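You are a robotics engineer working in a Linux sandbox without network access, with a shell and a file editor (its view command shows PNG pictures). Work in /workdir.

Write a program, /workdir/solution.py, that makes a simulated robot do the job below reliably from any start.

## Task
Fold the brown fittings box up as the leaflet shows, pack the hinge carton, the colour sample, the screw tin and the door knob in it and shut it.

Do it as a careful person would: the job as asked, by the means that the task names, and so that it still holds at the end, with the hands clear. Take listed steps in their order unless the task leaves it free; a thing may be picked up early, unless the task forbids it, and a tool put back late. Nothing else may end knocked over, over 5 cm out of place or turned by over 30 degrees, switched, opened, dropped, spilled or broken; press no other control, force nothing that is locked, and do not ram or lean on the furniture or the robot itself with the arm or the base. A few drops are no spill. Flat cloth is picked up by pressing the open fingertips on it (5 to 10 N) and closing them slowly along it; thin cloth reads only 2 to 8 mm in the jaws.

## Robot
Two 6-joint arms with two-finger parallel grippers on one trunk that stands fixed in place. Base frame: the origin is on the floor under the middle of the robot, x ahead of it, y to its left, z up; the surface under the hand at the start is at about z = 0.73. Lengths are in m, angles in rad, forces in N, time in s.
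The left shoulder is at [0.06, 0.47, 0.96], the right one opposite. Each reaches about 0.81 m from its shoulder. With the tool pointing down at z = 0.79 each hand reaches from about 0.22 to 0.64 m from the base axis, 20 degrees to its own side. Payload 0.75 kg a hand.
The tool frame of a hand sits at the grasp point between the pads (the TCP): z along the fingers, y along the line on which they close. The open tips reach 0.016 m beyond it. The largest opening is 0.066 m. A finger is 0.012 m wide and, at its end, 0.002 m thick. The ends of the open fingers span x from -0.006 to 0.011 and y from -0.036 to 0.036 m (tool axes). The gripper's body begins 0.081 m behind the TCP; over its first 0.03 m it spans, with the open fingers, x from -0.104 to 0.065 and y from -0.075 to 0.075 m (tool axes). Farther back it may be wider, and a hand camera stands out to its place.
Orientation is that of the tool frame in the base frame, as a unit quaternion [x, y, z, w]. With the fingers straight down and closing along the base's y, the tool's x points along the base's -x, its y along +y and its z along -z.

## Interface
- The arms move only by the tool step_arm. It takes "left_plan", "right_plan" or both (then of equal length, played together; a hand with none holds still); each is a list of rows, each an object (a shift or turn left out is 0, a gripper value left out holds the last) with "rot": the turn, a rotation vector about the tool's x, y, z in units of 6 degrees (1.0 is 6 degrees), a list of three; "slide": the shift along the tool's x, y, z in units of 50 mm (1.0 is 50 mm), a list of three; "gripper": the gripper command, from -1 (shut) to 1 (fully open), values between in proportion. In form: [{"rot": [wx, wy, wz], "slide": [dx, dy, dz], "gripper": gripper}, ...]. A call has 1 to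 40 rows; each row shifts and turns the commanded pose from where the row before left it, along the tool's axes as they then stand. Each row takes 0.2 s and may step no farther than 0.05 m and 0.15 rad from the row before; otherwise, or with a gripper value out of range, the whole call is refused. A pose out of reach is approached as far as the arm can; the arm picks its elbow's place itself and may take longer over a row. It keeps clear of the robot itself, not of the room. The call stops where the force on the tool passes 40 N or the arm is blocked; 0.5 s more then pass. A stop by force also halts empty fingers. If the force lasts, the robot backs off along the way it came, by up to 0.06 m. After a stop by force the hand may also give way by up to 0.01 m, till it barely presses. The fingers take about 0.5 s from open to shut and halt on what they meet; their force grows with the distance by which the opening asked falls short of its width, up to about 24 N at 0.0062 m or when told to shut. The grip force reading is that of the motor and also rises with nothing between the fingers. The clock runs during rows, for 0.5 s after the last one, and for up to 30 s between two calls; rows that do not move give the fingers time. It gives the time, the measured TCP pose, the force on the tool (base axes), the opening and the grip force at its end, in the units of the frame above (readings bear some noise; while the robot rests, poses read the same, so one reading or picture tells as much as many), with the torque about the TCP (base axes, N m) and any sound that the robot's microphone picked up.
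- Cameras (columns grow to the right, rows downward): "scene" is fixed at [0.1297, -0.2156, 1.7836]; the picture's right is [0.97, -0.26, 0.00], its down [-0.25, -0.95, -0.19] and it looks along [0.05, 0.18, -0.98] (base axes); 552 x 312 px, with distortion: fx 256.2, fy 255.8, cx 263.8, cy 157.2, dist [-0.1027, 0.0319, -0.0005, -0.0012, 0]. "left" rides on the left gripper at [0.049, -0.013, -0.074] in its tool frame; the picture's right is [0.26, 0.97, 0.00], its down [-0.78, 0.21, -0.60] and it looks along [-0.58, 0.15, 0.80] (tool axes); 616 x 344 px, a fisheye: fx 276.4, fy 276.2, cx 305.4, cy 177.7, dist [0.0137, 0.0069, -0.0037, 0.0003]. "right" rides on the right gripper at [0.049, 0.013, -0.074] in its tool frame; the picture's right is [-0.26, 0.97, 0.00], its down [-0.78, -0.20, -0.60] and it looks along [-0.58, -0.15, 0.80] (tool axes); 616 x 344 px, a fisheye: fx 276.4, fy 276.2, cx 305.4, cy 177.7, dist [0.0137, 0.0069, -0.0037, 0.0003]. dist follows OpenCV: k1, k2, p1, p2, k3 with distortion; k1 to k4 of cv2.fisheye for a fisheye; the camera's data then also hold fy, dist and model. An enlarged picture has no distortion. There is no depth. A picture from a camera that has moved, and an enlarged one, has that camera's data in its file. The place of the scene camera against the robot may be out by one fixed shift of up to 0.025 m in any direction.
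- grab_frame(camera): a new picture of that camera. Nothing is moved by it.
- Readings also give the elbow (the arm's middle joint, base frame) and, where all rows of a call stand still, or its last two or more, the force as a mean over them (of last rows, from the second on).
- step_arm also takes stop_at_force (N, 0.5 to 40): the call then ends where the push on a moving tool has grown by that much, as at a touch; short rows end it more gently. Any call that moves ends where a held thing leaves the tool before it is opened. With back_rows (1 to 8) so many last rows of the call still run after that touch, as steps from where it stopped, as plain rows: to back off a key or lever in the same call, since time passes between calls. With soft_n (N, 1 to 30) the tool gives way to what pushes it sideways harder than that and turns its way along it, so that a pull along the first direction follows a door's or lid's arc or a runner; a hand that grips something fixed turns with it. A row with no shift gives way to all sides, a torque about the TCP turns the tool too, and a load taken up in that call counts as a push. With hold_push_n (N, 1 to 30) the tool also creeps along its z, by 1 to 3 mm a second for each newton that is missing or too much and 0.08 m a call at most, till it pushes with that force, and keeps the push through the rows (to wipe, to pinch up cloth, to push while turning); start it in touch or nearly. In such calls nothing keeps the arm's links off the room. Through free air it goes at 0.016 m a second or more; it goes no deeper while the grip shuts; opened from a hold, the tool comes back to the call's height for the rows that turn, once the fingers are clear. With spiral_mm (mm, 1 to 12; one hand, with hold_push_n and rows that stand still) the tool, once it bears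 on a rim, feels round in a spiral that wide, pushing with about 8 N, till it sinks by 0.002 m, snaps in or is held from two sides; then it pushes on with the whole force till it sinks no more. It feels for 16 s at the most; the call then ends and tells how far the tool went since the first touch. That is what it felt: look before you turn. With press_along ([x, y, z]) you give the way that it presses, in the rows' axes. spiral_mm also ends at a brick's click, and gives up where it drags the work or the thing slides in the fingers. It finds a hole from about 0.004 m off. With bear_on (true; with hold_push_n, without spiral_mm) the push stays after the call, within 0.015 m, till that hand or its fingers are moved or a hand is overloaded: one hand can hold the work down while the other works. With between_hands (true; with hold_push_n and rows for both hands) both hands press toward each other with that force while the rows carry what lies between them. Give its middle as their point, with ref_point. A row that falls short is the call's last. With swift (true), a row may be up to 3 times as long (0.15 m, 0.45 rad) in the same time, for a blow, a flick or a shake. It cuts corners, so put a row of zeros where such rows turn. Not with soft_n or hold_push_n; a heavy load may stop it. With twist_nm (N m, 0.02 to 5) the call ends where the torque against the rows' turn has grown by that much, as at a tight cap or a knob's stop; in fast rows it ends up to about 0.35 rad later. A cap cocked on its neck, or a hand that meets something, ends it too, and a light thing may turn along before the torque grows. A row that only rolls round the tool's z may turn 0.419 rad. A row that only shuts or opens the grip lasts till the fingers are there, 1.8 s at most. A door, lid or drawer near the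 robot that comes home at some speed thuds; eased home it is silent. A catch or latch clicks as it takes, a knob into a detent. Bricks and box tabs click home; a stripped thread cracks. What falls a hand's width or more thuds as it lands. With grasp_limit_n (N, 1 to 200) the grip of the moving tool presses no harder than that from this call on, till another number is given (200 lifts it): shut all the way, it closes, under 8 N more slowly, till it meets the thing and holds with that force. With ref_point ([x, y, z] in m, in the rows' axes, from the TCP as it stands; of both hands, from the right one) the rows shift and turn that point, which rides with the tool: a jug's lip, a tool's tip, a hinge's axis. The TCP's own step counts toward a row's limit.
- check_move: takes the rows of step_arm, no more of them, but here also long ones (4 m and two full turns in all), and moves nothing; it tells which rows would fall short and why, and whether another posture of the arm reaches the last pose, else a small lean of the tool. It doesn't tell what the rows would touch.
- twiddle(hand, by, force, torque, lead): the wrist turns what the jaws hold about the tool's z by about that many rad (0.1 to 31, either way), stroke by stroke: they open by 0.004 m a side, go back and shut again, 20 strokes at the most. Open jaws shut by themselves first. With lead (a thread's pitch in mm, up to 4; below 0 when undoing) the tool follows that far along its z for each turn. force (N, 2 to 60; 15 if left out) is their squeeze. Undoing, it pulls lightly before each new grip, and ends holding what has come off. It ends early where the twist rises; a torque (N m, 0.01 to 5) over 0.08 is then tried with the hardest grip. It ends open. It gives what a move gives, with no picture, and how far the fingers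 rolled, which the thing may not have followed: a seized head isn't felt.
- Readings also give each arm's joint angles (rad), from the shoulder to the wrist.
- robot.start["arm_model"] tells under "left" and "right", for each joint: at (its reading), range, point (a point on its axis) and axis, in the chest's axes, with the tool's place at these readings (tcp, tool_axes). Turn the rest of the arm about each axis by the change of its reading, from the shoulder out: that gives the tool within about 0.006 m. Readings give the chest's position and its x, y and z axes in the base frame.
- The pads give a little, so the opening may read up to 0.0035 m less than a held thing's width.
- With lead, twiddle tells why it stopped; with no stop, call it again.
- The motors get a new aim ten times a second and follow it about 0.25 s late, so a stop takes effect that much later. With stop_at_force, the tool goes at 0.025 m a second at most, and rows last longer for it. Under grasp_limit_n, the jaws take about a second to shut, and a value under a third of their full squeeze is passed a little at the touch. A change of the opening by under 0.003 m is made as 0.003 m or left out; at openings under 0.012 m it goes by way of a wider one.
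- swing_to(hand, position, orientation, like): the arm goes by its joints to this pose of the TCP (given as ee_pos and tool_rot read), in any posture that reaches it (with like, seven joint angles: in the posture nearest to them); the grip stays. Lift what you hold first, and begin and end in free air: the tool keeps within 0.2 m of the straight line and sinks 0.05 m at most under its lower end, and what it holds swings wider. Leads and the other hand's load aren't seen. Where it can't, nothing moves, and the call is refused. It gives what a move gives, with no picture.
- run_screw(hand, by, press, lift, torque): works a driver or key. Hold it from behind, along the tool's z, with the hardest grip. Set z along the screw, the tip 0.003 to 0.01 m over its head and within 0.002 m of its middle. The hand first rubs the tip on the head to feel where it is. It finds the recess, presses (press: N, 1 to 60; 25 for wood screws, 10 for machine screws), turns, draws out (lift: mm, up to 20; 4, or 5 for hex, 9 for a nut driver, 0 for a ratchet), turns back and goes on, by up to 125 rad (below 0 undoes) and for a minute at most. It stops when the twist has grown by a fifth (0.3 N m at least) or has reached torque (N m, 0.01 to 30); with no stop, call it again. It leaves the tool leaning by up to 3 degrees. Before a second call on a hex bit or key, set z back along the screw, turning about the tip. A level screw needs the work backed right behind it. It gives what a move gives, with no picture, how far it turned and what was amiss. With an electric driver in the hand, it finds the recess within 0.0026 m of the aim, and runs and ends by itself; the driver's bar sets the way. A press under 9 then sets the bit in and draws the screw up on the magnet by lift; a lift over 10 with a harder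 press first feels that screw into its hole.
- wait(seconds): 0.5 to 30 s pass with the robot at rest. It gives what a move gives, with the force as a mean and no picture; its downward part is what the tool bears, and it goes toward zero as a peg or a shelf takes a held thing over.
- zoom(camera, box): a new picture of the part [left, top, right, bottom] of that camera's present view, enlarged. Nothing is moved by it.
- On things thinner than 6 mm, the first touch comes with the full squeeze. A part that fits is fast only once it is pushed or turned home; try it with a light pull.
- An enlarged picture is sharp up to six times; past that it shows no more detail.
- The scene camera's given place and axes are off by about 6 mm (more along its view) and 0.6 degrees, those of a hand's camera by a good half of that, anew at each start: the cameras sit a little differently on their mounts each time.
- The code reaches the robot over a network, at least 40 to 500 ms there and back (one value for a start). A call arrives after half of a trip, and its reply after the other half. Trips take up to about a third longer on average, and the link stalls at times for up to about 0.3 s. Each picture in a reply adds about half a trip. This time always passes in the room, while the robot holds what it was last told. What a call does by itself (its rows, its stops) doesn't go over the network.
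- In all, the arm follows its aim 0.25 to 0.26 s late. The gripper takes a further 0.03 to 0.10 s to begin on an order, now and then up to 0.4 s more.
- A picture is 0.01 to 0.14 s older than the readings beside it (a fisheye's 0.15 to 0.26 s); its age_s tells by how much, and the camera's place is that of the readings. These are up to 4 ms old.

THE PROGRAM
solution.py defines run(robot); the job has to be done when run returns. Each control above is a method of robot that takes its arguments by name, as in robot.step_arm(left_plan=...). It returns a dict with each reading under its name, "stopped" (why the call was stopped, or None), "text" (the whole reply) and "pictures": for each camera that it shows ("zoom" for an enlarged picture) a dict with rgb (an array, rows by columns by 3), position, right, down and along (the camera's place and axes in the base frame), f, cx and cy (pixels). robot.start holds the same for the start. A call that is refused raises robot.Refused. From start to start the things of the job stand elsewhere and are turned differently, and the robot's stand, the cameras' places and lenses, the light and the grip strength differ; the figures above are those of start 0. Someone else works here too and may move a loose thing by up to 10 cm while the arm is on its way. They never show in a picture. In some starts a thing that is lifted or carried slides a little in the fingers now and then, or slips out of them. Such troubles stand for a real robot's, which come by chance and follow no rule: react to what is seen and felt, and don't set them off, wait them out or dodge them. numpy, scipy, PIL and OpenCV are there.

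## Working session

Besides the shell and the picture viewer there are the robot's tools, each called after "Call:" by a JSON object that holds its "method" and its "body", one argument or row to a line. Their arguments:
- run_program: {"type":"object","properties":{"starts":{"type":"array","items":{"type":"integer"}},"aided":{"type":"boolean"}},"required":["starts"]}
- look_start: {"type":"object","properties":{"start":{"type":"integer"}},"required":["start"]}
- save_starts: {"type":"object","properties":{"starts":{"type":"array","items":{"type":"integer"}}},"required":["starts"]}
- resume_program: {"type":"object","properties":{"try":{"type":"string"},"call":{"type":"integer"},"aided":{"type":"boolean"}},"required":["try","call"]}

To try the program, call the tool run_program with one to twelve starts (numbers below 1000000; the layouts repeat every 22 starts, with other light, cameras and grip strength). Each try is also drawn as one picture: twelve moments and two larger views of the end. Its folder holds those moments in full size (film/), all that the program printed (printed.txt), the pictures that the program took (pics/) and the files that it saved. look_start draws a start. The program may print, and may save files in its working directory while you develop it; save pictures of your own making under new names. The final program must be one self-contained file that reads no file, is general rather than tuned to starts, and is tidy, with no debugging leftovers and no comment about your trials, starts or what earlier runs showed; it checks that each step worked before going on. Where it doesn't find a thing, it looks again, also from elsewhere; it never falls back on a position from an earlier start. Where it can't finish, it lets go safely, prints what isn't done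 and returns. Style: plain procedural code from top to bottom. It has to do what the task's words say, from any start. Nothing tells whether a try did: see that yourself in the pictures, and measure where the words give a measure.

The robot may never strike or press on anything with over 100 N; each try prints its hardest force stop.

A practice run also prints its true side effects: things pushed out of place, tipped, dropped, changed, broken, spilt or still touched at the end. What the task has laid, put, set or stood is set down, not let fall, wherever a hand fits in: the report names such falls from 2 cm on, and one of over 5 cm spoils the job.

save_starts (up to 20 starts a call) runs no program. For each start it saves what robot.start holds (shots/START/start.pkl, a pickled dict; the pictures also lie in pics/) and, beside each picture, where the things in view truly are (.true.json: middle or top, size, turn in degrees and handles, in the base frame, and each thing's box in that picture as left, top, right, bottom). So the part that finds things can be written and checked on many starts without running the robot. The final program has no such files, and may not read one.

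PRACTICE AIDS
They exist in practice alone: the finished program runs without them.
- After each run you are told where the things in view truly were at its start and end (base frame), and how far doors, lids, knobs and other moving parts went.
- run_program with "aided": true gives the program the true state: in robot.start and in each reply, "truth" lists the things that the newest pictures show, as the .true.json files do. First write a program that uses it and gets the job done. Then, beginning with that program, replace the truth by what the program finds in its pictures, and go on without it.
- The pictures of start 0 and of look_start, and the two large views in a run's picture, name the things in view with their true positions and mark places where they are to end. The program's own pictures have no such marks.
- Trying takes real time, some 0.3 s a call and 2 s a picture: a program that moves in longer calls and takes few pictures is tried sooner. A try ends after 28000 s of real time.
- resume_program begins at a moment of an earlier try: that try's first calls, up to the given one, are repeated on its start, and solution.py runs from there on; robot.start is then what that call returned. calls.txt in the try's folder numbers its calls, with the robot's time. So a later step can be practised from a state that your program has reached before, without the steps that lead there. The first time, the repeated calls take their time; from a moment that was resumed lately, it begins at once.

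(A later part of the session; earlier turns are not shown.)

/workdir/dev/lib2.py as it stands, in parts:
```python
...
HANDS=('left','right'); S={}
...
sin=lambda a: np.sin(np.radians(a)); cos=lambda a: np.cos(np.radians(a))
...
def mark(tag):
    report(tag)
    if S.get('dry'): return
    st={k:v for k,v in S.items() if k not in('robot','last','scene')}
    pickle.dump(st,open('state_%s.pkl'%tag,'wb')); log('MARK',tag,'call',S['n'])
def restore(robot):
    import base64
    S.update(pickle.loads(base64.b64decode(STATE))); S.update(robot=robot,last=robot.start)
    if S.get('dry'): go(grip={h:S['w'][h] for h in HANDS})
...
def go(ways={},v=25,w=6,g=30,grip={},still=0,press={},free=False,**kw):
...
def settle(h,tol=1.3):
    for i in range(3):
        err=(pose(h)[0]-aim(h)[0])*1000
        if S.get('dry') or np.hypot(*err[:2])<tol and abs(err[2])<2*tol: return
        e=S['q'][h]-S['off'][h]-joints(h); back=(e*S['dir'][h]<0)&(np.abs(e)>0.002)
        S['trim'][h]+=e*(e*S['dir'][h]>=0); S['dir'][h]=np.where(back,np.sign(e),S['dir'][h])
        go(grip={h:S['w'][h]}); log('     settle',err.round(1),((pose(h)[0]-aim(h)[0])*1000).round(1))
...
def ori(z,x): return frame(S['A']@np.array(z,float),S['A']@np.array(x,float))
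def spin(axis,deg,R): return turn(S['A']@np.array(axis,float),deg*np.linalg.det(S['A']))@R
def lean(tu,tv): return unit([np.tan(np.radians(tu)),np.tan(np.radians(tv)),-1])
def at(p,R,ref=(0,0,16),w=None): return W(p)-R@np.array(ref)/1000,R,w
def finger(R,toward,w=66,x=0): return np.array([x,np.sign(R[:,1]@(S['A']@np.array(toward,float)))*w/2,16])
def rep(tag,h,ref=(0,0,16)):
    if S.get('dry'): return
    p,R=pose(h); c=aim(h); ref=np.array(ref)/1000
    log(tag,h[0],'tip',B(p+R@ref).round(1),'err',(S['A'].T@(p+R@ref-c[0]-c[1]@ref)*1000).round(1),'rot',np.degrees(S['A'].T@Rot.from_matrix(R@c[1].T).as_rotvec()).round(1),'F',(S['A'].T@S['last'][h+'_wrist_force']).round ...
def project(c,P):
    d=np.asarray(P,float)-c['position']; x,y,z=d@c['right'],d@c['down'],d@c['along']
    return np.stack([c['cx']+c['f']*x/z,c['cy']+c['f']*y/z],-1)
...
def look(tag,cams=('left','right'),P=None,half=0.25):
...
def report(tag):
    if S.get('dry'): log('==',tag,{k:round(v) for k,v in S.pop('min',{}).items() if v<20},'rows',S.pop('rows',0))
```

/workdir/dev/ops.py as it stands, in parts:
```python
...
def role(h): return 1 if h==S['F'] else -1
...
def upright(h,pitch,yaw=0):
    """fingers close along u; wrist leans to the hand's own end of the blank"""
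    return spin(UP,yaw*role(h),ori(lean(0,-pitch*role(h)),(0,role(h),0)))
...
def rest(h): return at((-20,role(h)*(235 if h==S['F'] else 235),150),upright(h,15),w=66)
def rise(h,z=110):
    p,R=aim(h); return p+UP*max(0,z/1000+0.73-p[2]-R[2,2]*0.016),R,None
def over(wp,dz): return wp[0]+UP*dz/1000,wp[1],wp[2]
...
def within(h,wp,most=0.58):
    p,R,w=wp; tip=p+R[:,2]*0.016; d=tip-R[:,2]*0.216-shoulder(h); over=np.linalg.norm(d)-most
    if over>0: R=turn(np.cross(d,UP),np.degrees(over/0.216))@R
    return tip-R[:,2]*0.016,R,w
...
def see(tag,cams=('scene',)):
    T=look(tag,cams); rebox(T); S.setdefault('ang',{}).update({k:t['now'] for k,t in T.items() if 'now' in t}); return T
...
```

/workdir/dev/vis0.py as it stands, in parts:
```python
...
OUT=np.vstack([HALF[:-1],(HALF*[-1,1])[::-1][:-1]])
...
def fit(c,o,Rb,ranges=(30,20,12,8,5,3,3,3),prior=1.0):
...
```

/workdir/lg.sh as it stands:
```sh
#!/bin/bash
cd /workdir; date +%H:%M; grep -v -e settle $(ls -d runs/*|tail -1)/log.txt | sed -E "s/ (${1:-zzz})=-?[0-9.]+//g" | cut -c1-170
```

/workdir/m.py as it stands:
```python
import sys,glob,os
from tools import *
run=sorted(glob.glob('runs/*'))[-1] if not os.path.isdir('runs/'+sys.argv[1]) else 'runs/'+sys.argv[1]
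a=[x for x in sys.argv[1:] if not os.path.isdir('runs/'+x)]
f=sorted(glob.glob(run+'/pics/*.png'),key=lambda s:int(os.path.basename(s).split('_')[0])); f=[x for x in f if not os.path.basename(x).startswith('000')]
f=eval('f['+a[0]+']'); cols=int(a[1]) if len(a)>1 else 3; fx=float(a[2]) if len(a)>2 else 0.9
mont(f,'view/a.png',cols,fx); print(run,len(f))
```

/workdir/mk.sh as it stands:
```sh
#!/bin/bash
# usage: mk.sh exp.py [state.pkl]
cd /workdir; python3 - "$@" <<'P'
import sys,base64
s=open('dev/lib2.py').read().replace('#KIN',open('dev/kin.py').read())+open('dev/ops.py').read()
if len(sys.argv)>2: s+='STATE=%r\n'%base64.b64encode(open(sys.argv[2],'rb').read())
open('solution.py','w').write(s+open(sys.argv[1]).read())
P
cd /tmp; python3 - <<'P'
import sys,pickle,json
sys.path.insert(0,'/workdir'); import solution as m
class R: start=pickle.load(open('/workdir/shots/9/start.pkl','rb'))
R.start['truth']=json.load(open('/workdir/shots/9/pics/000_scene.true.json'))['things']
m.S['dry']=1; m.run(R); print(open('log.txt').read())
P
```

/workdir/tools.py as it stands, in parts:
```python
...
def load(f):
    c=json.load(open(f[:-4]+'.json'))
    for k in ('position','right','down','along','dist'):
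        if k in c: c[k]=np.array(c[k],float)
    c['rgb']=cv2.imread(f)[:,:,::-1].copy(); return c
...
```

View /workdir/start0/pics/000_scene.png

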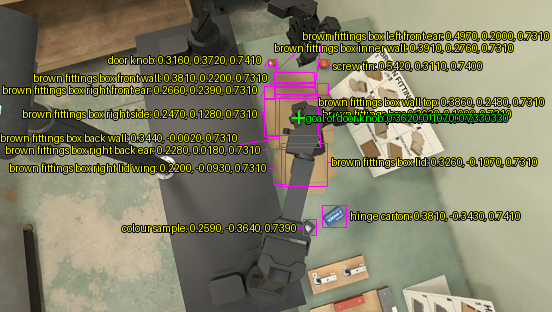

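```bash
cd /workdir; ls runs/053_start9 runs/053_start9/pics | head -60; ls runs/043_start9/pics | head -50; cat runs/043_start9/log.txt | cut -c1-200 | head -50
```

```text
runs/053_start9:
calls.txt
film
film.png
log.txt
pics
printed.txt
solution.py
state_68.pkl
state_flap.pkl
state_packed.pkl
state_shut.pkl
state_wings.pkl

runs/053_start9/pics:
400_right.json
400_right.png
401_scene.json
401_scene.png
409_scene.json
409_scene.png
414_scene.json
414_scene.png
416_scene.json
416_scene.png
417_right.json
417_right.png
422_scene.json
422_scene.png
424_scene.json
424_scene.png
425_right.json
425_right.png
430_scene.json
430_scene.png
432_scene.json
432_scene.png
433_right.json
433_right.png
495_scene.json
495_scene.png
496_left.json
496_left.png
499_scene.json
499_scene.png
500_right.json
500_right.png
502_scene.json
502_scene.png
503_left.json
503_left.png
505_scene.json
505_scene.png
506_left.json
506_left.png
508_scene.json
508_scene.png
509_left.json
509_left.png
511_scene.json
192_left.json
192_left.png
193_scene.json
193_scene.png
198_right.json
198_right.png
203_right.json
203_right.png
205_right.json
205_right.png
207_right.json
207_right.png
209_right.json
209_right.png
211_right.json
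211_right.png
215_right.json
215_right.png
217_right.json
217_right.png
221_right.json
221_right.png
223_right.json
223_right.png
225_right.json
225_right.png
229_right.json
229_right.png
231_right.json
231_right.png
238_left.json
238_left.png
239_right.json
239_right.png
247_left.json
247_left.png
248_right.json
248_right.png
255_left.json
255_left.png
263_right.json
263_right.png
264_left.json
264_left.png
272_right.json
272_right.png
273_left.json
273_left.png
289_scene.json
289_scene.png
#155  box [0.416, 0.043, 0.732] 179.0 0 rbe=-0.9 rfe=-0.9 rs=69.7
hold r tip [   0.1 -114.9    8.1] err [0.1 0.1 0.9] rot [-0.3 -0.5  0.6] F [ 2.  4. 20.] w 0.0
#160 held box [0.417, 0.045, 0.731] 179.0 0 lbe=-1.1 ls=70.8 rbe=-0.9 rs=69.7
   press 4 137.5
#164 swept box [0.417, 0.044, 0.731] 179.0 0 lbe=-4.3 lfe=-4.0 ls=138.0 rbe=-0.9
   press 9 140.2
#166 swept box [0.417, 0.044, 0.731] 179.0 0 lbe=-7.7 lfe=-7.6 ls=140.1 rbe=-0.9
   press 13 143.4
#168 swept box [0.417, 0.044, 0.731] 179.0 0 lbe=-15.2 lfe=-15.0 ls=144.3 rbe=-0.9
   press 16 146.8
#170 swept box [0.417, 0.044, 0.731] 179.0 0 lbe=-22.8 lfe=-22.7 ls=146.9 rbe=-0.9
   press 19 149.5
#172 swept box [0.417, 0.044, 0.731] 179.0 0 lbe=-29.4 lfe=-29.2 ls=149.2 rbe=-0.9
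#175 swept box [0.416, 0.044, 0.731] 180.0 0 lbe=-33.8 lfe=-33.3 ls=149.3 rbe=-0.9
#177 side box [0.416, 0.044, 0.731] 180.0 0 lbe=-16.8 lfe=-16.5 ls=89.1 rbe=-0.9 rs=69.7
   press 4 142.9
#181 swept box [0.417, 0.043, 0.731] 179.0 0 lbe=-16.8 ls=89.1 rbe=-13.3 rfe=-13.1 rs=143.5
   press 9 145.9
#183 swept box [0.417, 0.043, 0.731] 179.0 0 lbe=-16.8 ls=89.1 rbe=-23.0 rfe=-22.9 rs=147.2
   press 13 149.3
#185 swept box [0.417, 0.043, 0.731] 179.0 0 lbe=-16.8 ls=89.1 rbe=-28.5 rfe=-28.3 rs=148.7
#188 swept box [0.417, 0.043, 0.731] 179.0 0 lbe=-16.8 ls=89.1 rbe=-41.8 rfe=-41.4 rs=151.4
#190 side box [0.417, 0.043, 0.731] 179.0 0 lbe=-16.8 ls=89.1 rbe=-20.2 rfe=-19.9 rs=90.3
MARK swept call 190
   ear w 1.9
ear l tip [73.3 50.5 37.9] err [-1.3 -1.  -0.1] rot [ 0.1 -0.2 -0.8] F [-9.  8.  0.] w 1.9
#197 ear box [0.417, 0.043, 0.731] 179.0 0 lbe=-16.8 lfe=90.4 ls=89.4 rbe=-20.2 rs=90.2
     settle [-0.5 -1.6  1.5] [-1.1  0.4 -0.8]
   ear w 1.9
ear l tip [-76.   49.3  37.9] err [-1.4 -2.2 -0.1] rot [-0.1 -0.1  0.2] F [ 1. -1. -2.] w 1.9
#205 ear box [0.417, 0.043, 0.731] 179.0 0 lbe=-16.8 rbe=-20.2 rfe=90.7 rs=89.3
MARK fears call 205
hold l tip [ -0.5 108.9   7.9] err [-0.5 -1.1  0.7] rot [ 0.2 -0.3 -0.1] F [ 6. -3. 17.] w 0.0
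#211 held box [0.416, 0.042, 0.732] 179.0 0 lfe=90.3 ls=89.4 rfe=90.6 rs=89.3
     settle [ 0.1 -1.4  0.1] [ 0.5 -0.3 -0.1]
   ear w 2.2
ear r tip [ 73.1 -47.4  36.6] err [-1.5  4.1 -1.4] rot [-0.4 -0.4  1.3] F [-3. -2. -0.] w 3.5
#219 ear box [0.415, 0.042, 0.732] 179.0 0 lbe=90.2 lfe=90.3 ls=89.7 rbe=-20.2 rfe=90.6 rs=89.3
     settle [1.  0.5 4.6] [-0.2 -0.6 -1.8]
   ear w 1.9
ear r tip [-75.  -48.5  37.7] err [-0.4  3.  -0.3] rot [ 0.2 -0.4 -0.4] F [-2. -2. -3.] w 2.2
#227 ear box [0.411, 0.038, 0.732] 179.0 0 lbe=90.2 lfe=90.3 ls=89.7 rbe=90.9 rfe=90.6 rs=89.1
MARK ears call 227
     settle [-0.6 -1.3  1.1] [-1.6  0.3 -1.2]
     settle [-1.6  0.3 -1.2] [-0.6  1.1 -0.6]
   shut w 59.1 f 12.2 [ 1. -0. 20.] d 7.8
   roll w 53.2 f 9.0 [-1.  5. 21.] d 3.4
   roll w 51.6 f 3.2 [-1.  5. 16.] d 3.7
#243 inner wall box [0.406, 0.034, 0.732] 177.0 0 iw=16.3 lfe=90.2 ls=89.6 rfe=90.5 rs=89.1 wt=2.2
     settle [-1.3 -0.6  1. ] [-0.4 -1.6  0.2]
```

```bash
cd /workdir; python3 m.py 043_start9 0:9 3 1.0
```

```text
runs/043_start9 9
```

View /workdir/view/a.png

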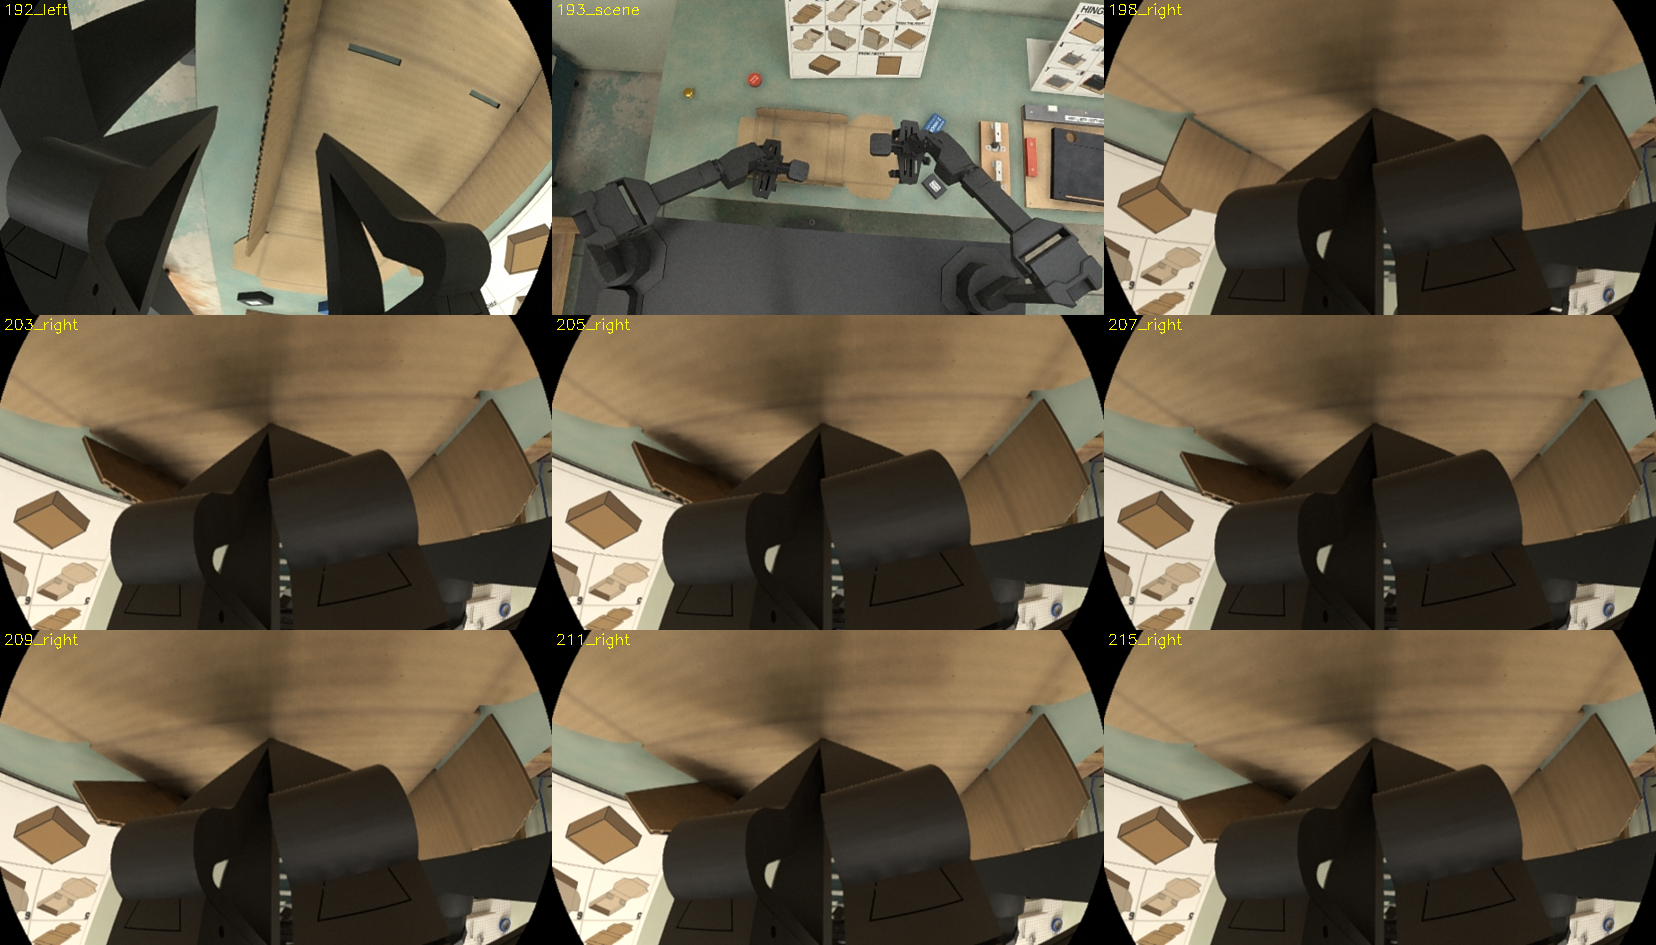

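```bash
cd /workdir; cat > dev/e15.py <<'E'
def plough(s,h,o,H=15,roll=4,w=40,vp=0):
    R=ori(lean(s*12,-20*role(o)),(0,role(o),0)); wp=at((-s*55,vp+8*role(o),2.6+6*sin(35)),R,w=0)
    R0=spin(EV,s*roll,upright(h,8)); ref=finger(R0,(s,0,0),w,x=0)
    P=lambda a,out=0,dz=0: within(h,at((s*(91.5+51*cos(a)+1.3*sin(a)+out),vp,51*sin(a)+0.8+dz),R0,ref,w))
    go({o:[rise(o),over(wp,100),over(wp,10)],h:[rise(h),P(0,6,100),P(0,6,8)]}); settle(h)
    go({o:[wp],h:[P(0,6)]},v=4,press={o:(0,0,-2),h:(0,0,-3)}); go(press={o:(0,0,-25)},still=1); rep('hold',o); rep('down',h,ref)
    go({h:[P(0)]},v=3,still=1); rep('touch',h,ref)
    for f in (H/2,H): go(press={h:(-s*f,0,-3)},still=1); rep('push',h,ref)
    for a,f in ((6,H),(12,H),(20,H*0.9),(30,H*0.7),(45,H*0.4)):
        go({h:[P(a)]},v=4,press={h:(-s*f,0,-f*sin(a)*0.5)}); rep('a%d'%a,h,ref); look('',('scene',))
    go({h:[P(45,-10),P(45,-36)]},v=8,press={h:(0,0,0)}); look('',('scene',)); report('plough')
    go({h:[P(45,0,10),P(45,10,70)]}); go({o:[over(wp,10),rise(o)]},press={o:(0,0,0)}); see('after')
    go({x:[rest(x)] for x in HANDS})
def run(robot):
    restore(robot); F,L='left','right'; see('')
    plough(1,F,L); plough(-1,F,L); mark('ploughed')
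E
./mk.sh dev/e15.py runs/023_start9/state_drag.pkl | grep -e == -e jump -e Err -e File
```

```text
== plough {'hands': 12, 'llim1': 10} rows 49
   jump right [ 0.0112  0.2676 -0.5111  0.0098  0.2303  0.1052]
== plough {'hands': 12, 'lplat': 15, 'llim1': 19, 'rreach': 0, 'rlim1': -12, 'rlim2': -5} rows 69
   jump right [-0.0113 -0.2811  0.539  -0.0092 -0.2437 -0.1107]
== ploughed {'rreach': 0, 'rlim1': -12, 'rlim2': -5} rows 21
```

```bash
cd /workdir; sed -i 's/wp=at((-s\*55,vp+8\*role(o),2.6+6\*sin(35)),R,w=0)/wp=within(o,at((-s*55,vp+8*role(o),2.6+6*sin(35)),R,w=0))/; s/R=ori(lean(s\*12,-20\*role(o))/R=ori(lean(max(s,0)*12,-30*role(o))/' dev/e15.py; ./mk.sh dev/e15.py runs/023_start9/state_drag.pkl | grep -e == -e jump -e Err -e File
```

```text
== plough {'llim1': 10, 'rq4': 12} rows 49
== plough {'hands': 14, 'lplat': 15, 'llim1': 19, 'rq4': 12} rows 69
== ploughed {} rows 21
```

Call:
{"method": "resume_program", "body": {
  "try": "023_start9",
  "call": 16,
  "aided": true
}}

```text
start 9: the program ran to its end; ended at 84 s after 48 calls; force stops 0; side effects: none; picture: runs/056_start9/film.png
truly, at the start (base frame, m): brown fittings box middle [0.454, 0.073, 0.731], turned -175.0 degrees; hinge carton middle [0.514, -0.366, 0.741], turned 147.0 degrees; brown fittings box inside top [0.455, 0.072, 0.733], turned -175.0 degrees; colour sample middle [0.332, -0.374, 0.739], turned 44.0 degrees; screw tin middle [0.626, 0.203, 0.74], turned -38.0 degrees; door knob middle [0.569, 0.41, 0.741], turned 113.0 degrees; brown fittings box right front ear middle [0.328, 0.175, 0.731], turned to -0.0 degrees (shut 90.0, open 0.0); brown fittings box front wall middle [0.444, 0.185, 0.731], turned to -0.0 degrees (shut 90.0, open 0.0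); brown fittings box wall top middle [0.442, 0.214, 0.731], turned to -0.0 degrees (shut 90.0, open 0.0); brown fittings box inner wall middle [0.439, 0.242, 0.731], turned to -0.0 degrees (shut 90.0, open 0.0); brown fittings box right lid wing middle [0.368, -0.158, 0.731], turned to 0.0 degrees (shut 90.0, open 0.0); brown fittings box right side middle [0.338, 0.063, 0.731], turned to 0.0 degrees (shut 90.0, open 0.0); brown fittings box lid middle [0.474, -0.145, 0.731], turned to 0.0 degrees (shut 90.0, open 0.0); brown fittings box right back ear middle [0.348, -0.048, 0.731], turned to 0.0 degrees (shut 90.0, open 0.0); brown fittings box lid flap middle [0.483, -0.247, 0.731], turned to 0.0 degrees (shut 90.0, open 0.0); brown fittings box back wall middle [0.464, -0.038, 0.731], turned to -0.0 degrees (shut 90.0, open 0.0)
truly, at the end (base frame, m): brown fittings box middle [0.382, 0.034, 0.732], turned 180.0 degrees; hinge carton middle [0.514, -0.366, 0.741], turned 147.0 degrees; brown fittings box inside top [0.382, 0.032, 0.733], turned 180.0 degrees; colour sample middle [0.332, -0.374, 0.739], turned 44.0 degrees; screw tin middle [0.626, 0.203, 0.74], turned -38.0 degrees; door knob middle [0.569, 0.41, 0.741], turned 113.0 degrees; brown fittings box lid middle [0.382, -0.186, 0.731], turned to -0.0 degrees (shut 90.0, open 0.0); brown fittings box lid flap middle [0.381, -0.288, 0.732], turned to 0.0 degrees (shut 90.0, open 0.0); brown fittings box right lid wing middle [0.275, -0.189, 0.732], turned to 0.0 degrees (shut 90.0, open 0.0); brown fittings box left lid wing middle [0.488, -0.189, 0.732], turned to 0.0 degrees (shut 90.0, open 0.0); brown fittings box back wall middle [0.382, -0.079, 0.731], turned to -0.0 degrees (shut 90.0, open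 0.0); brown fittings box inner wall middle [0.383, 0.203, 0.732], turned to -0.0 degrees (shut 90.0, open 0.0); brown fittings box wall top middle [0.383, 0.175, 0.732], turned to -0.0 degrees (shut 90.0, open 0.0); brown fittings box right back ear middle [0.265, -0.078, 0.732], turned to 0.0 degrees (shut 90.0, open 0.0); brown fittings box front wall middle [0.383, 0.146, 0.732], turned to 0.0 degrees (shut 90.0, open 0.0); brown fittings box left back ear middle [0.499, -0.079, 0.732], turned to 0.0 degrees (shut 90.0, open 0.0)
truly, parts that move: brown fittings box right front ear turns from 90 (shut) to 0 (open) degrees: -0 at the start, -0 to -0 on the way, 0 at the end; brown fittings box front wall turns from 90 (shut) to 0 (open) degrees: -0 at the start, -0 to -0 on the way, 0 at the end; brown fittings box wall top turns from 90 (shut) to 0 (open) degrees: -0 at the start, -0 to -0 on the way, -0 at the end; brown fittings box inner wall turns from 90 (shut) to 0 (open) degrees: -0 at the start, -0 to -0 on the way, -0 at the end; brown fittings box right lid wing turns from 90 (shut) to 0 (open) degrees: 0 at the start, 0 to 0 on the way, 0 at the end; brown fittings box right side turns from 90 (shut) to 0 (open) degrees: 0 at the start, 0 to 0 on the way, 0 at the end; brown fittings box lid turns from 90 (shut) to 0 (open) degrees: 0 at the start, 0 to 0 on the way, -0 at the end; brown fittings box right back ear turns from 90 (shut) to 0 (open) degrees: 0 at the start, 0 to 0 on the way, 0 at the end
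```

```bash
cd /workdir; ./lg.sh
```

```text
02:05
#17  box [0.387, 0.04, 0.732] -180.0 0 
hold r tip [-52.9  -9.6   6.5] err [ 2.1 -1.6  0.5] rot [-0.3 -0.5  0.3] F [ 5.  8. 27.] w 0.0
down l tip [149.3  -2.    7. ] err [ 0.8 -2.   3.6] rot [-0.3 -0.2 -0.4] F [-5.  5. 11.] w 39.7
touch l tip [147.4   0.4   6.8] err [4.8 0.4 3.7] rot [-0.2 -0.5  0.6] F [ 2. -2.  2.] w 39.4
push l tip [139.9  -1.6   6.8] err [-2.6 -1.6  3.7] rot [ 0.1  0.5 -0.1] F [ 8. -1.  7.] w 38.9
push l tip [135.6  -4.2   6.3] err [-6.9 -4.2  3.2] rot [-0.5  1.  -0.5] F [ 4.  5. 11.] w 38.6
a6 l tip [125.  -11.8   5.3] err [-17.4 -11.8  -3.1] rot [-0.3  1.5 -1.6] F [ 9. -1.  6.] w 38.9
#25  box [0.388, 0.041, 0.731] 180.0 0 
a12 l tip [115.2 -18.8   6. ] err [-26.5 -18.7  -7.7] rot [-0.4  2.1 -2. ] F [11. -6.  3.] w 38.9
#27  box [0.388, 0.041, 0.731] 180.0 0 
a20 l tip [105.8 -18.8   4.9] err [-34.1 -18.7 -15.5] rot [ 0.8  3.  -2.7] F [-1.  4.  0.] w 39.7
#29  box [0.388, 0.041, 0.731] 180.0 0 
a30 l tip [100.5 -21.   13.1] err [-35.9 -21.  -15.2] rot [ 0.7  2.7 -3.1] F [ 10. -10.  -4.] w 39.7
#31  box [0.388, 0.041, 0.731] 179.0 0 
a45 l tip [106.9  -7.3  24. ] err [-21.6  -7.3 -14.5] rot [ 1.2  2.1 -1.6] F [ 3. -2. -4.] w 39.7
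#33  box [0.388, 0.041, 0.731] 179.0 0 
#35  box [0.388, 0.041, 0.731] 179.0 0 
#38 after box [0.385, 0.037, 0.732] 180.0 0 
hold r tip [ 55.4 -11.8   7.6] err [ 0.4 -3.8  1.5] rot [-0.9 -0.6  0.4] F [ 3.  7. 22.] w 0.0
down l tip [-148.8    1.4   17.7] err [-0.3  1.4 16.9] rot [ 0.6 -0.4 -0.3] F [-0.  1.  2.] w 39.7
touch l tip [-144.3    1.9   18.4] err [-1.8  1.9 17.6] rot [ 0.7 -0.5 -0.3] F [-2.  5.  0.] w 39.7
push l tip [-123.8    8.1   19.9] err [18.7  8.1 19.1] rot [ 0.6 -1.3  1.3] F [-2.  5.  2.] w 39.7
push l tip [-103.    12.7   22.5] err [39.5 12.7 21.7] rot [ 0.5 -2.4  2.6] F [-1.  3. -2.] w 39.7
a6 l tip [-102.8   11.9   26.7] err [39.5 11.9 20.6] rot [ 0.5 -2.4  2.2] F [ 0. -1. -4.] w 39.7
#50  box [0.385, 0.036, 0.731] 180.0 0 
a12 l tip [-103.4   13.2   32.4] err [38.3 13.2 21. ] rot [ 0.8 -2.3  2.3] F [-0. -0. -4.] w 39.7
#52  box [0.385, 0.036, 0.731] 180.0 0 
a20 l tip [-106.3   14.    39.8] err [33.6 14.  21.6] rot [ 1.2 -2.1  2.1] F [ 1. -1. -4.] w 39.7
#54  box [0.385, 0.036, 0.731] 180.0 0 
a30 l tip [-109.6    8.    56.2] err [26.8  8.  29.9] rot [ 0.8 -1.6  1.6] F [-0. -0. -4.] w 39.7
#56  box [0.385, 0.036, 0.731] 180.0 0 
a45 l tip [-115.8    3.8   67.9] err [12.7  3.8 31.1] rot [ 1.1 -1.2  0.8] F [-1. -1. -4.] w 39.7
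#58  box [0.385, 0.036, 0.731] 180.0 0 
#60  box [0.385, 0.036, 0.731] 180.0 0 
#63 after box [0.382, 0.034, 0.732] 180.0 0 
MARK ploughed call 64
```

```bash
cd /workdir; cat > dev/e15.py <<'E'
def plough(s,h,o,H=15,roll=4,w=66,vp=55):
    R=ori(lean(max(s,0)*12,-33*role(o)),(0,role(o),0)); wp=within(o,at((-s*55,vp-30,2.6+6*sin(35)),R,w=0))
    R0=spin(EV,s*roll,upright(h,13 if s>0 else 8)); ref=finger(R0,(s,0,0),w,x=6*np.sign(-R0[2,0]))
    P=lambda a,out=0,dz=0,w=w: at((s*(91.5+51*cos(a)+1.3*sin(a)+out),vp,51*sin(a)+dz),R0,ref*[1,w/66,1],w)
    go({o:[rise(o),over(wp,100),over(wp,10)],h:[rise(h),P(0,6,100),P(0,6,8)]}); settle(h)
    go({o:[wp],h:[P(0,6)]},v=4,press={o:(0,0,-2),h:(0,0,-3)}); go(press={o:(0,0,-25)},still=1); rep('hold',o); rep('down',h,ref)
    go({h:[P(0)]},v=3,still=1); rep('touch',h,ref)
    for f in (H/2,H): go(press={h:(-s*f,0,-3)},still=1); rep('push',h,ref)
    for a,f in ((6,H),(12,H),(20,H*0.9),(30,H*0.7),(45,H*0.4)):
        go({h:[P(a)]},v=4,press={h:(-s*f,0,-f*sin(a)*0.5)}); rep('a%d'%a,h,ref); look('',('scene',))
    go({h:[P(45,-10,0,50),P(45,-36,0,25)]},v=8,press={h:(0,0,0)}); look('',('scene',)); report('plough')
    go({h:[P(45,-10,10),P(45,0,70)]}); go({o:[over(wp,10),rise(o)]},press={o:(0,0,0)}); see('after')
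    go({x:[rest(x)] for x in HANDS})
def run(robot):
    restore(robot); F,L='left','right'; see('')
    plough(1,F,L); plough(-1,F,L); mark('ploughed')
E
./mk.sh dev/e15.py runs/023_start9/state_drag.pkl | grep -e == -e jump -e Err -e File
```

```text
== plough {'llim1': 18, 'rq4': 13} rows 45
== plough {'rq4': 13, 'rlim1': 12} rows 65
== ploughed {'rlim1': 12} rows 21
```

Call:
{"method": "resume_program", "body": {
  "try": "023_start9",
  "call": 16,
  "aided": true
}}

```text
start 9: the program ran to its end; ended at 83 s after 48 calls; force stops 0; side effects: none; picture: runs/057_start9/film.png
truly, at the start (base frame, m): brown fittings box middle [0.454, 0.073, 0.731], turned -175.0 degrees; hinge carton middle [0.514, -0.366, 0.741], turned 147.0 degrees; brown fittings box inside top [0.455, 0.072, 0.733], turned -175.0 degrees; colour sample middle [0.332, -0.374, 0.739], turned 44.0 degrees; screw tin middle [0.626, 0.203, 0.74], turned -38.0 degrees; door knob middle [0.569, 0.41, 0.741], turned 113.0 degrees; brown fittings box right front ear middle [0.328, 0.175, 0.731], turned to -0.0 degrees (shut 90.0, open 0.0); brown fittings box front wall middle [0.444, 0.185, 0.731], turned to -0.0 degrees (shut 90.0, open 0.0); brown fittings box wall top middle [0.442, 0.214, 0.731], turned to -0.0 degrees (shut 90.0, open 0.0); brown fittings box inner wall middle [0.439, 0.242, 0.731], turned to -0.0 degrees (shut 90.0, open 0.0); brown fittings box right lid wing middle [0.368, -0.158, 0.731], turned to 0.0 degrees (shut 90.0, open 0.0); brown fittings box right side middle [0.338, 0.063, 0.731], turned to 0.0 degrees (shut 90.0, open 0.0); brown fittings box lid middle [0.474, -0.145, 0.731], turned to 0.0 degrees (shut 90.0, open 0.0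); brown fittings box right back ear middle [0.348, -0.048, 0.731], turned to 0.0 degrees (shut 90.0, open 0.0); brown fittings box lid flap middle [0.483, -0.247, 0.731], turned to 0.0 degrees (shut 90.0, open 0.0); brown fittings box back wall middle [0.464, -0.038, 0.731], turned to -0.0 degrees (shut 90.0, open 0.0)
truly, at the end (base frame, m): brown fittings box middle [0.387, 0.037, 0.732], turned -179.0 degrees; hinge carton middle [0.514, -0.366, 0.741], turned 147.0 degrees; brown fittings box inside top [0.387, 0.035, 0.733], turned -179.0 degrees; colour sample middle [0.332, -0.374, 0.739], turned 44.0 degrees; screw tin middle [0.626, 0.203, 0.74], turned -38.0 degrees; door knob middle [0.569, 0.41, 0.741], turned 113.0 degrees; brown fittings box lid middle [0.391, -0.182, 0.732], turned to -0.0 degrees (shut 90.0, open 0.0); brown fittings box inner wall middle [0.384, 0.206, 0.732], turned to -0.0 degrees (shut 90.0, open 0.0); brown fittings box lid flap middle [0.393, -0.285, 0.732], turned to 0.0 degrees (shut 90.0, open 0.0); brown fittings box right lid wing middle [0.285, -0.188, 0.732], turned to 0.0 degrees (shut 90.0, open 0.0); brown fittings box wall top middle [0.385, 0.178, 0.732], turned to -0.0 degrees (shut 90.0, open 0.0); brown fittings box front wall middle [0.385, 0.149, 0.732], turned to 0.1 degrees (shut 90.0, open 0.0); brown fittings box back wall middle [0.389, -0.075, 0.732], turned to 0.0 degrees (shut 90.0, open 0.0); brown fittings box left lid wing middle [0.498, -0.184, 0.732], turned to 0.0 degrees (shut 90.0, open 0.0); brown fittings box right front ear middle [0.271, 0.147, 0.744], turned to 0.0 degrees (shut 90.0, open 0.0); brown fittings box right back ear middle [0.275, -0.077, 0.744], turned to 0.0 degrees (shut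 90.0, open 0.0)
truly, parts that move: brown fittings box right front ear turns from 90 (shut) to 0 (open) degrees: -0 at the start, -0 to -0 on the way, 0 at the end; brown fittings box front wall turns from 90 (shut) to 0 (open) degrees: -0 at the start, -0 to 0.1 on the way, 0.1 at the end; brown fittings box wall top turns from 90 (shut) to 0 (open) degrees: -0 at the start, -0 to -0 on the way, -0 at the end; brown fittings box inner wall turns from 90 (shut) to 0 (open) degrees: -0 at the start, -0 to -0 on the way, -0 at the end; brown fittings box right lid wing turns from 90 (shut) to 0 (open) degrees: 0 at the start, 0 to 0 on the way, 0 at the end; brown fittings box right side turns from 90 (shut) to 0 (open) degrees: 0 at the start, 0 to 62.3 on the way, 28.1 at the end; brown fittings box lid turns from 90 (shut) to 0 (open) degrees: 0 at the start, 0 to 0 on the way, -0 at the end; brown fittings box right back ear turns from 90 (shut) to 0 (open) degrees: 0 at the start, 0 to 0 on the way, 0 at the end
```

```bash
cd /workdir; ./lg.sh
```

```text
02:07
#17  box [0.387, 0.04, 0.732] -180.0 0 
hold r tip [-52.8  23.6   6.6] err [ 2.2 -1.4  0.6] rot [-0.2 -0.7  0.4] F [ 3.  4. 25.] w 0.0
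down l tip [149.1  56.3   0.3] err [0.6 1.3 0.3] rot [ 0. -0.  0.] F [-8.  5.  7.] w 65.1
touch l tip [146.4  57.1   1. ] err [3.9 2.1 1. ] rot [-0.2 -0.5 -0.1] F [10. -7. -1.] w 65.9
push l tip [142.   56.5   1. ] err [-0.5  1.5  1. ] rot [-0.3 -0.2 -0.1] F [16. -6. -2.] w 65.9
push l tip [141.7  57.7   1.3] err [-0.8  2.7  1.3] rot [-0.5  0.2  0. ] F [9. 4. 3.] w 65.9
a6 l tip [140.7  59.3   1. ] err [-1.6  4.3 -4.3] rot [-0.3  0.7  0.3] F [21. -4. -2.] w 65.9
#28  box [0.387, 0.043, 0.731] -180.0 0 
a12 l tip [140.   59.7   0.9] err [-1.7  4.7 -9.7] rot [-0.2  0.9  0.3] F [22. -4. -3.] w 65.9
#30  box [0.386, 0.043, 0.731] -179.0 0 
a20 l tip [138.6  61.    4.3] err [ -1.2   6.  -13.2] rot [0.  1.4 0.4] F [22. -6. -4.] w 65.9
#32  box [0.385, 0.044, 0.731] -179.0 0 ls=3.7
a30 l tip [135.6  63.5  15.9] err [-0.7  8.5 -9.6] rot [0.2 1.4 0.5] F [18. -5. -5.] w 65.9
#34  box [0.385, 0.044, 0.731] -179.0 0 ls=17.3
a45 l tip [112.6  43.3  28.1] err [-15.9 -11.7  -8. ] rot [ 0.4  1.2 -1.8] F [ 8. -7. -3.] w 65.6
#36  box [0.385, 0.044, 0.731] -179.0 0 ls=2.0
#38  box [0.385, 0.044, 0.731] -179.0 0 ls=2.0
#41 after box [0.383, 0.042, 0.732] -178.0 0 ls=2.0
hold r tip [57.5 24.2  6.9] err [ 2.5 -0.8  0.9] rot [-0.2 -0.8  0.1] F [ 4.  6. 28.] w 0.0
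down l tip [-148.1   56.3   -1.6] err [ 0.4  1.3 -1.6] rot [ 0.3 -0.4 -0.3] F [-1.  1. 11.] w 65.6
touch l tip [-147.7   56.7   -1.5] err [-5.2  1.7 -1.5] rot [ 0.6 -0.1 -0.4] F [-6.  7. 10.] w 65.1
push l tip [-140.3   58.9   -2. ] err [ 2.2  3.9 -2. ] rot [ 0.5 -0.4 -0.1] F [-9.  4.  5.] w 65.9
push l tip [-140.5   58.3   -1.7] err [ 2.   3.3 -1.7] rot [ 0.5 -0.5 -0.2] F [-13.   3.  -1.] w 65.9
a6 l tip [-138.4   59.1   -1.8] err [ 3.9  4.1 -7.1] rot [ 0.6 -0.9 -0.6] F [-11.  -1.  -3.] w 65.9
#50  box [0.387, 0.043, 0.731] -178.0 0 ls=2.0
a12 l tip [-138.5   59.4    1. ] err [ 3.1  4.4 -9.6] rot [ 0.7 -0.9 -0.6] F [-10.  -4.  -6.] w 65.9
#52  box [0.387, 0.042, 0.731] -178.0 0 ls=2.0 rs=3.5
a20 l tip [-137.5   61.2    6.3] err [  2.4   6.2 -11.2] rot [ 1.2 -0.6 -0. ] F [-10.  -3.  -7.] w 65.9
#54  box [0.387, 0.043, 0.731] -179.0 0 ls=2.0 rs=10.0
a30 l tip [-133.5   60.8   18.6] err [ 2.8  5.8 -6.9] rot [ 1.2 -0.6 -0.6] F [-9. -0. -7.] w 65.9
#56  box [0.387, 0.043, 0.731] -179.0 0 ls=2.0 rs=23.2
a45 l tip [-128.2   61.4   28.4] err [ 0.3  6.4 -7.7] rot [ 1.4 -0.4 -0.5] F [-6.  1. -7.] w 65.9
#58  box [0.387, 0.043, 0.731] -179.0 0 ls=2.0 rs=36.3
#60  box [0.391, 0.04, 0.731] -179.0 0 ls=2.1 rs=62.3
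#63 after box [0.387, 0.037, 0.732] -179.0 0 ls=2.1 rs=28.1
MARK ploughed call 64
```

```bash
cd /workdir; ls runs/004_start9/pics runs/003_start1/pics | head -40; cat dev/an1.py; cat runs/003_start1/pics/*zoom.json | head -c 900; python3 -c "
import pickle
s=pickle.load(open('shots/9/start.pkl','rb'))
print(s.keys()); print({k:(v if k!='rgb' else v.shape) for k,v in s['pictures']['left'].items()}); print(s['text'][-600:])"
```

```text
runs/003_start1/pics:
000_left.json
000_left.png
000_right.json
000_right.png
000_scene.json
000_scene.png
001_zoom.json
001_zoom.png
002_zoom.json
002_zoom.png
003_zoom.json
003_zoom.png
004_zoom.json
004_zoom.png
005_zoom.json
005_zoom.png
006_zoom.json
006_zoom.png

runs/004_start9/pics:
000_left.json
000_left.png
000_right.json
000_right.png
000_scene.json
000_scene.png
006_zoom.json
006_zoom.png
007_zoom.json
007_zoom.png
008_zoom.json
008_zoom.png
009_zoom.json
009_zoom.png
010_zoom.json
010_zoom.png
014_zoom.json
014_zoom.png
015_zoom.json
import sys; sys.path[:0]=['/workdir','/workdir/dev']
from vis0 import *; import pickle
np.set_printoptions(precision=1,suppress=True,linewidth=200)
for run in ('005_start9','005_start17'):
    am,log=pickle.load(open(f'runs/{run}/calib.pkl','rb')); out=[]; ims=[]
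    for h,c,r,b in log[1:]:
        o=np.array(b['centre'][:2]+[0.73]); Rb=Rot.from_euler('z',b['yaw'],degrees=True).as_matrix()
        cc,x,inf=fit(c,o,Rb); ims.append(draw(cc,o,Rb,0.6))
        p=np.array(r[h+'_ee_pos']); R=Rot.from_quat(r[h+'_tool_rot']).as_matrix(); dR=Rot.from_rotvec(x[3:]).as_matrix()
        tcp=cc['position']+dR@(p-c['position'])
        out.append((h,r,tcp,dR@R,inf['n'],inf['rms']))
        if run=='005_start9': print(h[0],inf['n'],inf['tot'],round(inf['rms'],2),'dtcp',(tcp-p)*1000,'rot',np.degrees(x[3:]),'tool',R.T@(tcp-p)*1000,np.degrees(R.T@x[3:]))
    pickle.dump((am,out),open(f'dev/{run}.pkl','wb'))
    cv2.imwrite(f'view/{run}.png',np.vstack([np.hstack(ims[i:i+4]) for i in (0,4,22,26)]))
{"position": [0.184, -0.0387, 1.8227], "right": [-0.2613, -0.9653, 0.0], "down": [-0.9411, 0.2548, -0.2223], "along": [0.2146, -0.0581, -0.975], "f": 1108.7, "cx": 385.8, "cy": 444.9, "age_s": 0.111}{"position": [0.184, -0.0387, 1.8227], "right": [-0.2613, -0.9653, 0.0], "down": [-0.9411, 0.2548, -0.2223], "along": [0.2146, -0.0581, -0.975], "f": 2396.2, "cx": 784.0, "cy": 898.0, "age_s": 0.126}{"position": [0.184, -0.0387, 1.8227], "right": [-0.2613, -0.9653, 0.0], "down": [-0.9411, 0.2548, -0.2223], "along": [0.2146, -0.0581, -0.975], "f": 2184.4, "cx": 268.6, "cy": 871.7, "age_s": 0.11}{"position": [0.184, -0.0387, 1.8227], "right": [-0.2613, -0.9653, 0.0], "down": [-0.9411, 0.2548, -0.2223], "along": [0.2146, -0.0581, -0.975], "f": 2421.4, "cx": 725.7, "cy": 734.3, "age_s": 0.124}{"position": [0.184, -0.0387, 1.8227], "right": [-0.2613, -0.9653, 0.0], "down": [-0.9411, 0.2548, -0.222dict_keys(['stopped', 'text', 'time_s', 'left_ee_pos', 'left_tool_rot', 'left_wrist_force', 'left_torque', 'left_grip_width', 'left_grasp_force', 'left_joint angles', 'left_elbow',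 'right_ee_pos', 'right_tool_rot', 'right_wrist_force', 'right_torque', 'right_grip_width', 'right_grasp_force', 'right_joint angles', 'right_elbow', 'chest position', 'chest axes', 'pictures', 'arm_model'])
{'position': array([0.3279, 0.167 , 1.0332]), 'right': array([-0.2532,  0.9673,  0.0141]), 'down': array([0.7846, 0.1968, 0.588 ]), 'along': array([ 0.5659,  0.16  , -0.8088]), 'f': 276.4, 'cx': 305.4, 'cy': 177.7, 'fy': 276.2, 'dist': array([ 0.0137,  0.0069, -0.0037,  0.0003]), 'model': 'fisheye', 'age_s': 0.217, 'rgb': (344, 616, 3)}
, 0.1, -0.8]
left_torque: [-0.01, 0.0, 0.0]
left_grip_width: 0.0659
left_grasp_force: 0.1
left_joint angles: [0.742, 0.283, 0.0, 1.532, 0.002, 1.344, 0.738]
left_elbow: [0.1639, 0.375, 1.2322]
right_ee_pos: [0.3853, -0.158, 0.9797]
right_tool_rot: [-0.003, 1.0, -0.006, -0.005]
right_wrist_force: [0.0, 0.3, -0.5]
right_torque: [0.02, -0.03, 0.0]
right_grip_width: 0.0659
right_grasp_force: 0.1
right_joint angles: [0.764, 0.344, 0.0, 1.37, 0.0, 1.443, 0.759]
right_elbow: [0.1729, -0.3609, 1.222]
chest position: [-0.0, 0.0001, 0.9602]
chest axes: [[1.0, 0.0, 0.0], [0.0, 1.0, 0.0], [0.0, 0.0, 1.0]]
```

```bash
cd /workdir; cat > /tmp/r.py <<'E'
import sys,pickle; sys.path[:0]=['/workdir','/workdir/dev']
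from vis0 import *; from tools import *
am,log=pickle.load(open('runs/005_start9/calib.pkl','rb'))
acc=[]
for h,c,r,b in log[1:]:
    o=np.array(b['centre'][:2]+[0.73]); Rb=Rot.from_euler('z',b['yaw'],degrees=True).as_matrix()
    cc,x,inf=fit(c,o,Rb)
    if inf['n']<100: continue
    xs=np.arange(-0.35,0.21,0.0004); ys=np.arange(-0.155,0.155,0.0004); X,Y=np.meshgrid(xs,ys)
    P=o+np.stack([Y,-X,np.full_like(X,0.0026)],-1)@Rb.T
    uv=project(cc,P).astype(np.float32); im=cv2.remap(c['rgb'],uv[...,0],uv[...,1],cv2.INTER_CUBIC).astype(np.float32)
    ok=cv2.erode((im.mean(2)>75).astype(np.uint8),np.ones((7,7)))>0
    w=ok/np.linalg.norm(P-cc['position'],axis=2)**8
    acc.append((im*w[...,None],w))
im=(sum(a for a,w in acc)/(sum(w for a,w in acc)[...,None]+1e-9)).clip(0,255).astype(np.uint8)[:,:,::-1].copy()
for x in range(-340,201,20): cv2.putText(im,str(x),(int((x+350)/0.4)-12,12),0,0.35,(0,255,255),1); cv2.line(im,(int((x+350)/0.4),14),(int((x+350)/0.4),22),(0,255,255))
for y in range(-140,141,20): cv2.putText(im,str(y),(0,int((y+155)/0.4)+4),0,0.35,(0,255,255),1)
for u,v in OUT*1000: cv2.circle(im,(int((-v+350)/0.4),int((u+155)/0.4)),2,(0,0,255),-1)
cv2.imwrite('view/a.png',im); print(len(acc))
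E
python3 /tmp/r.py
```

```text
42
```

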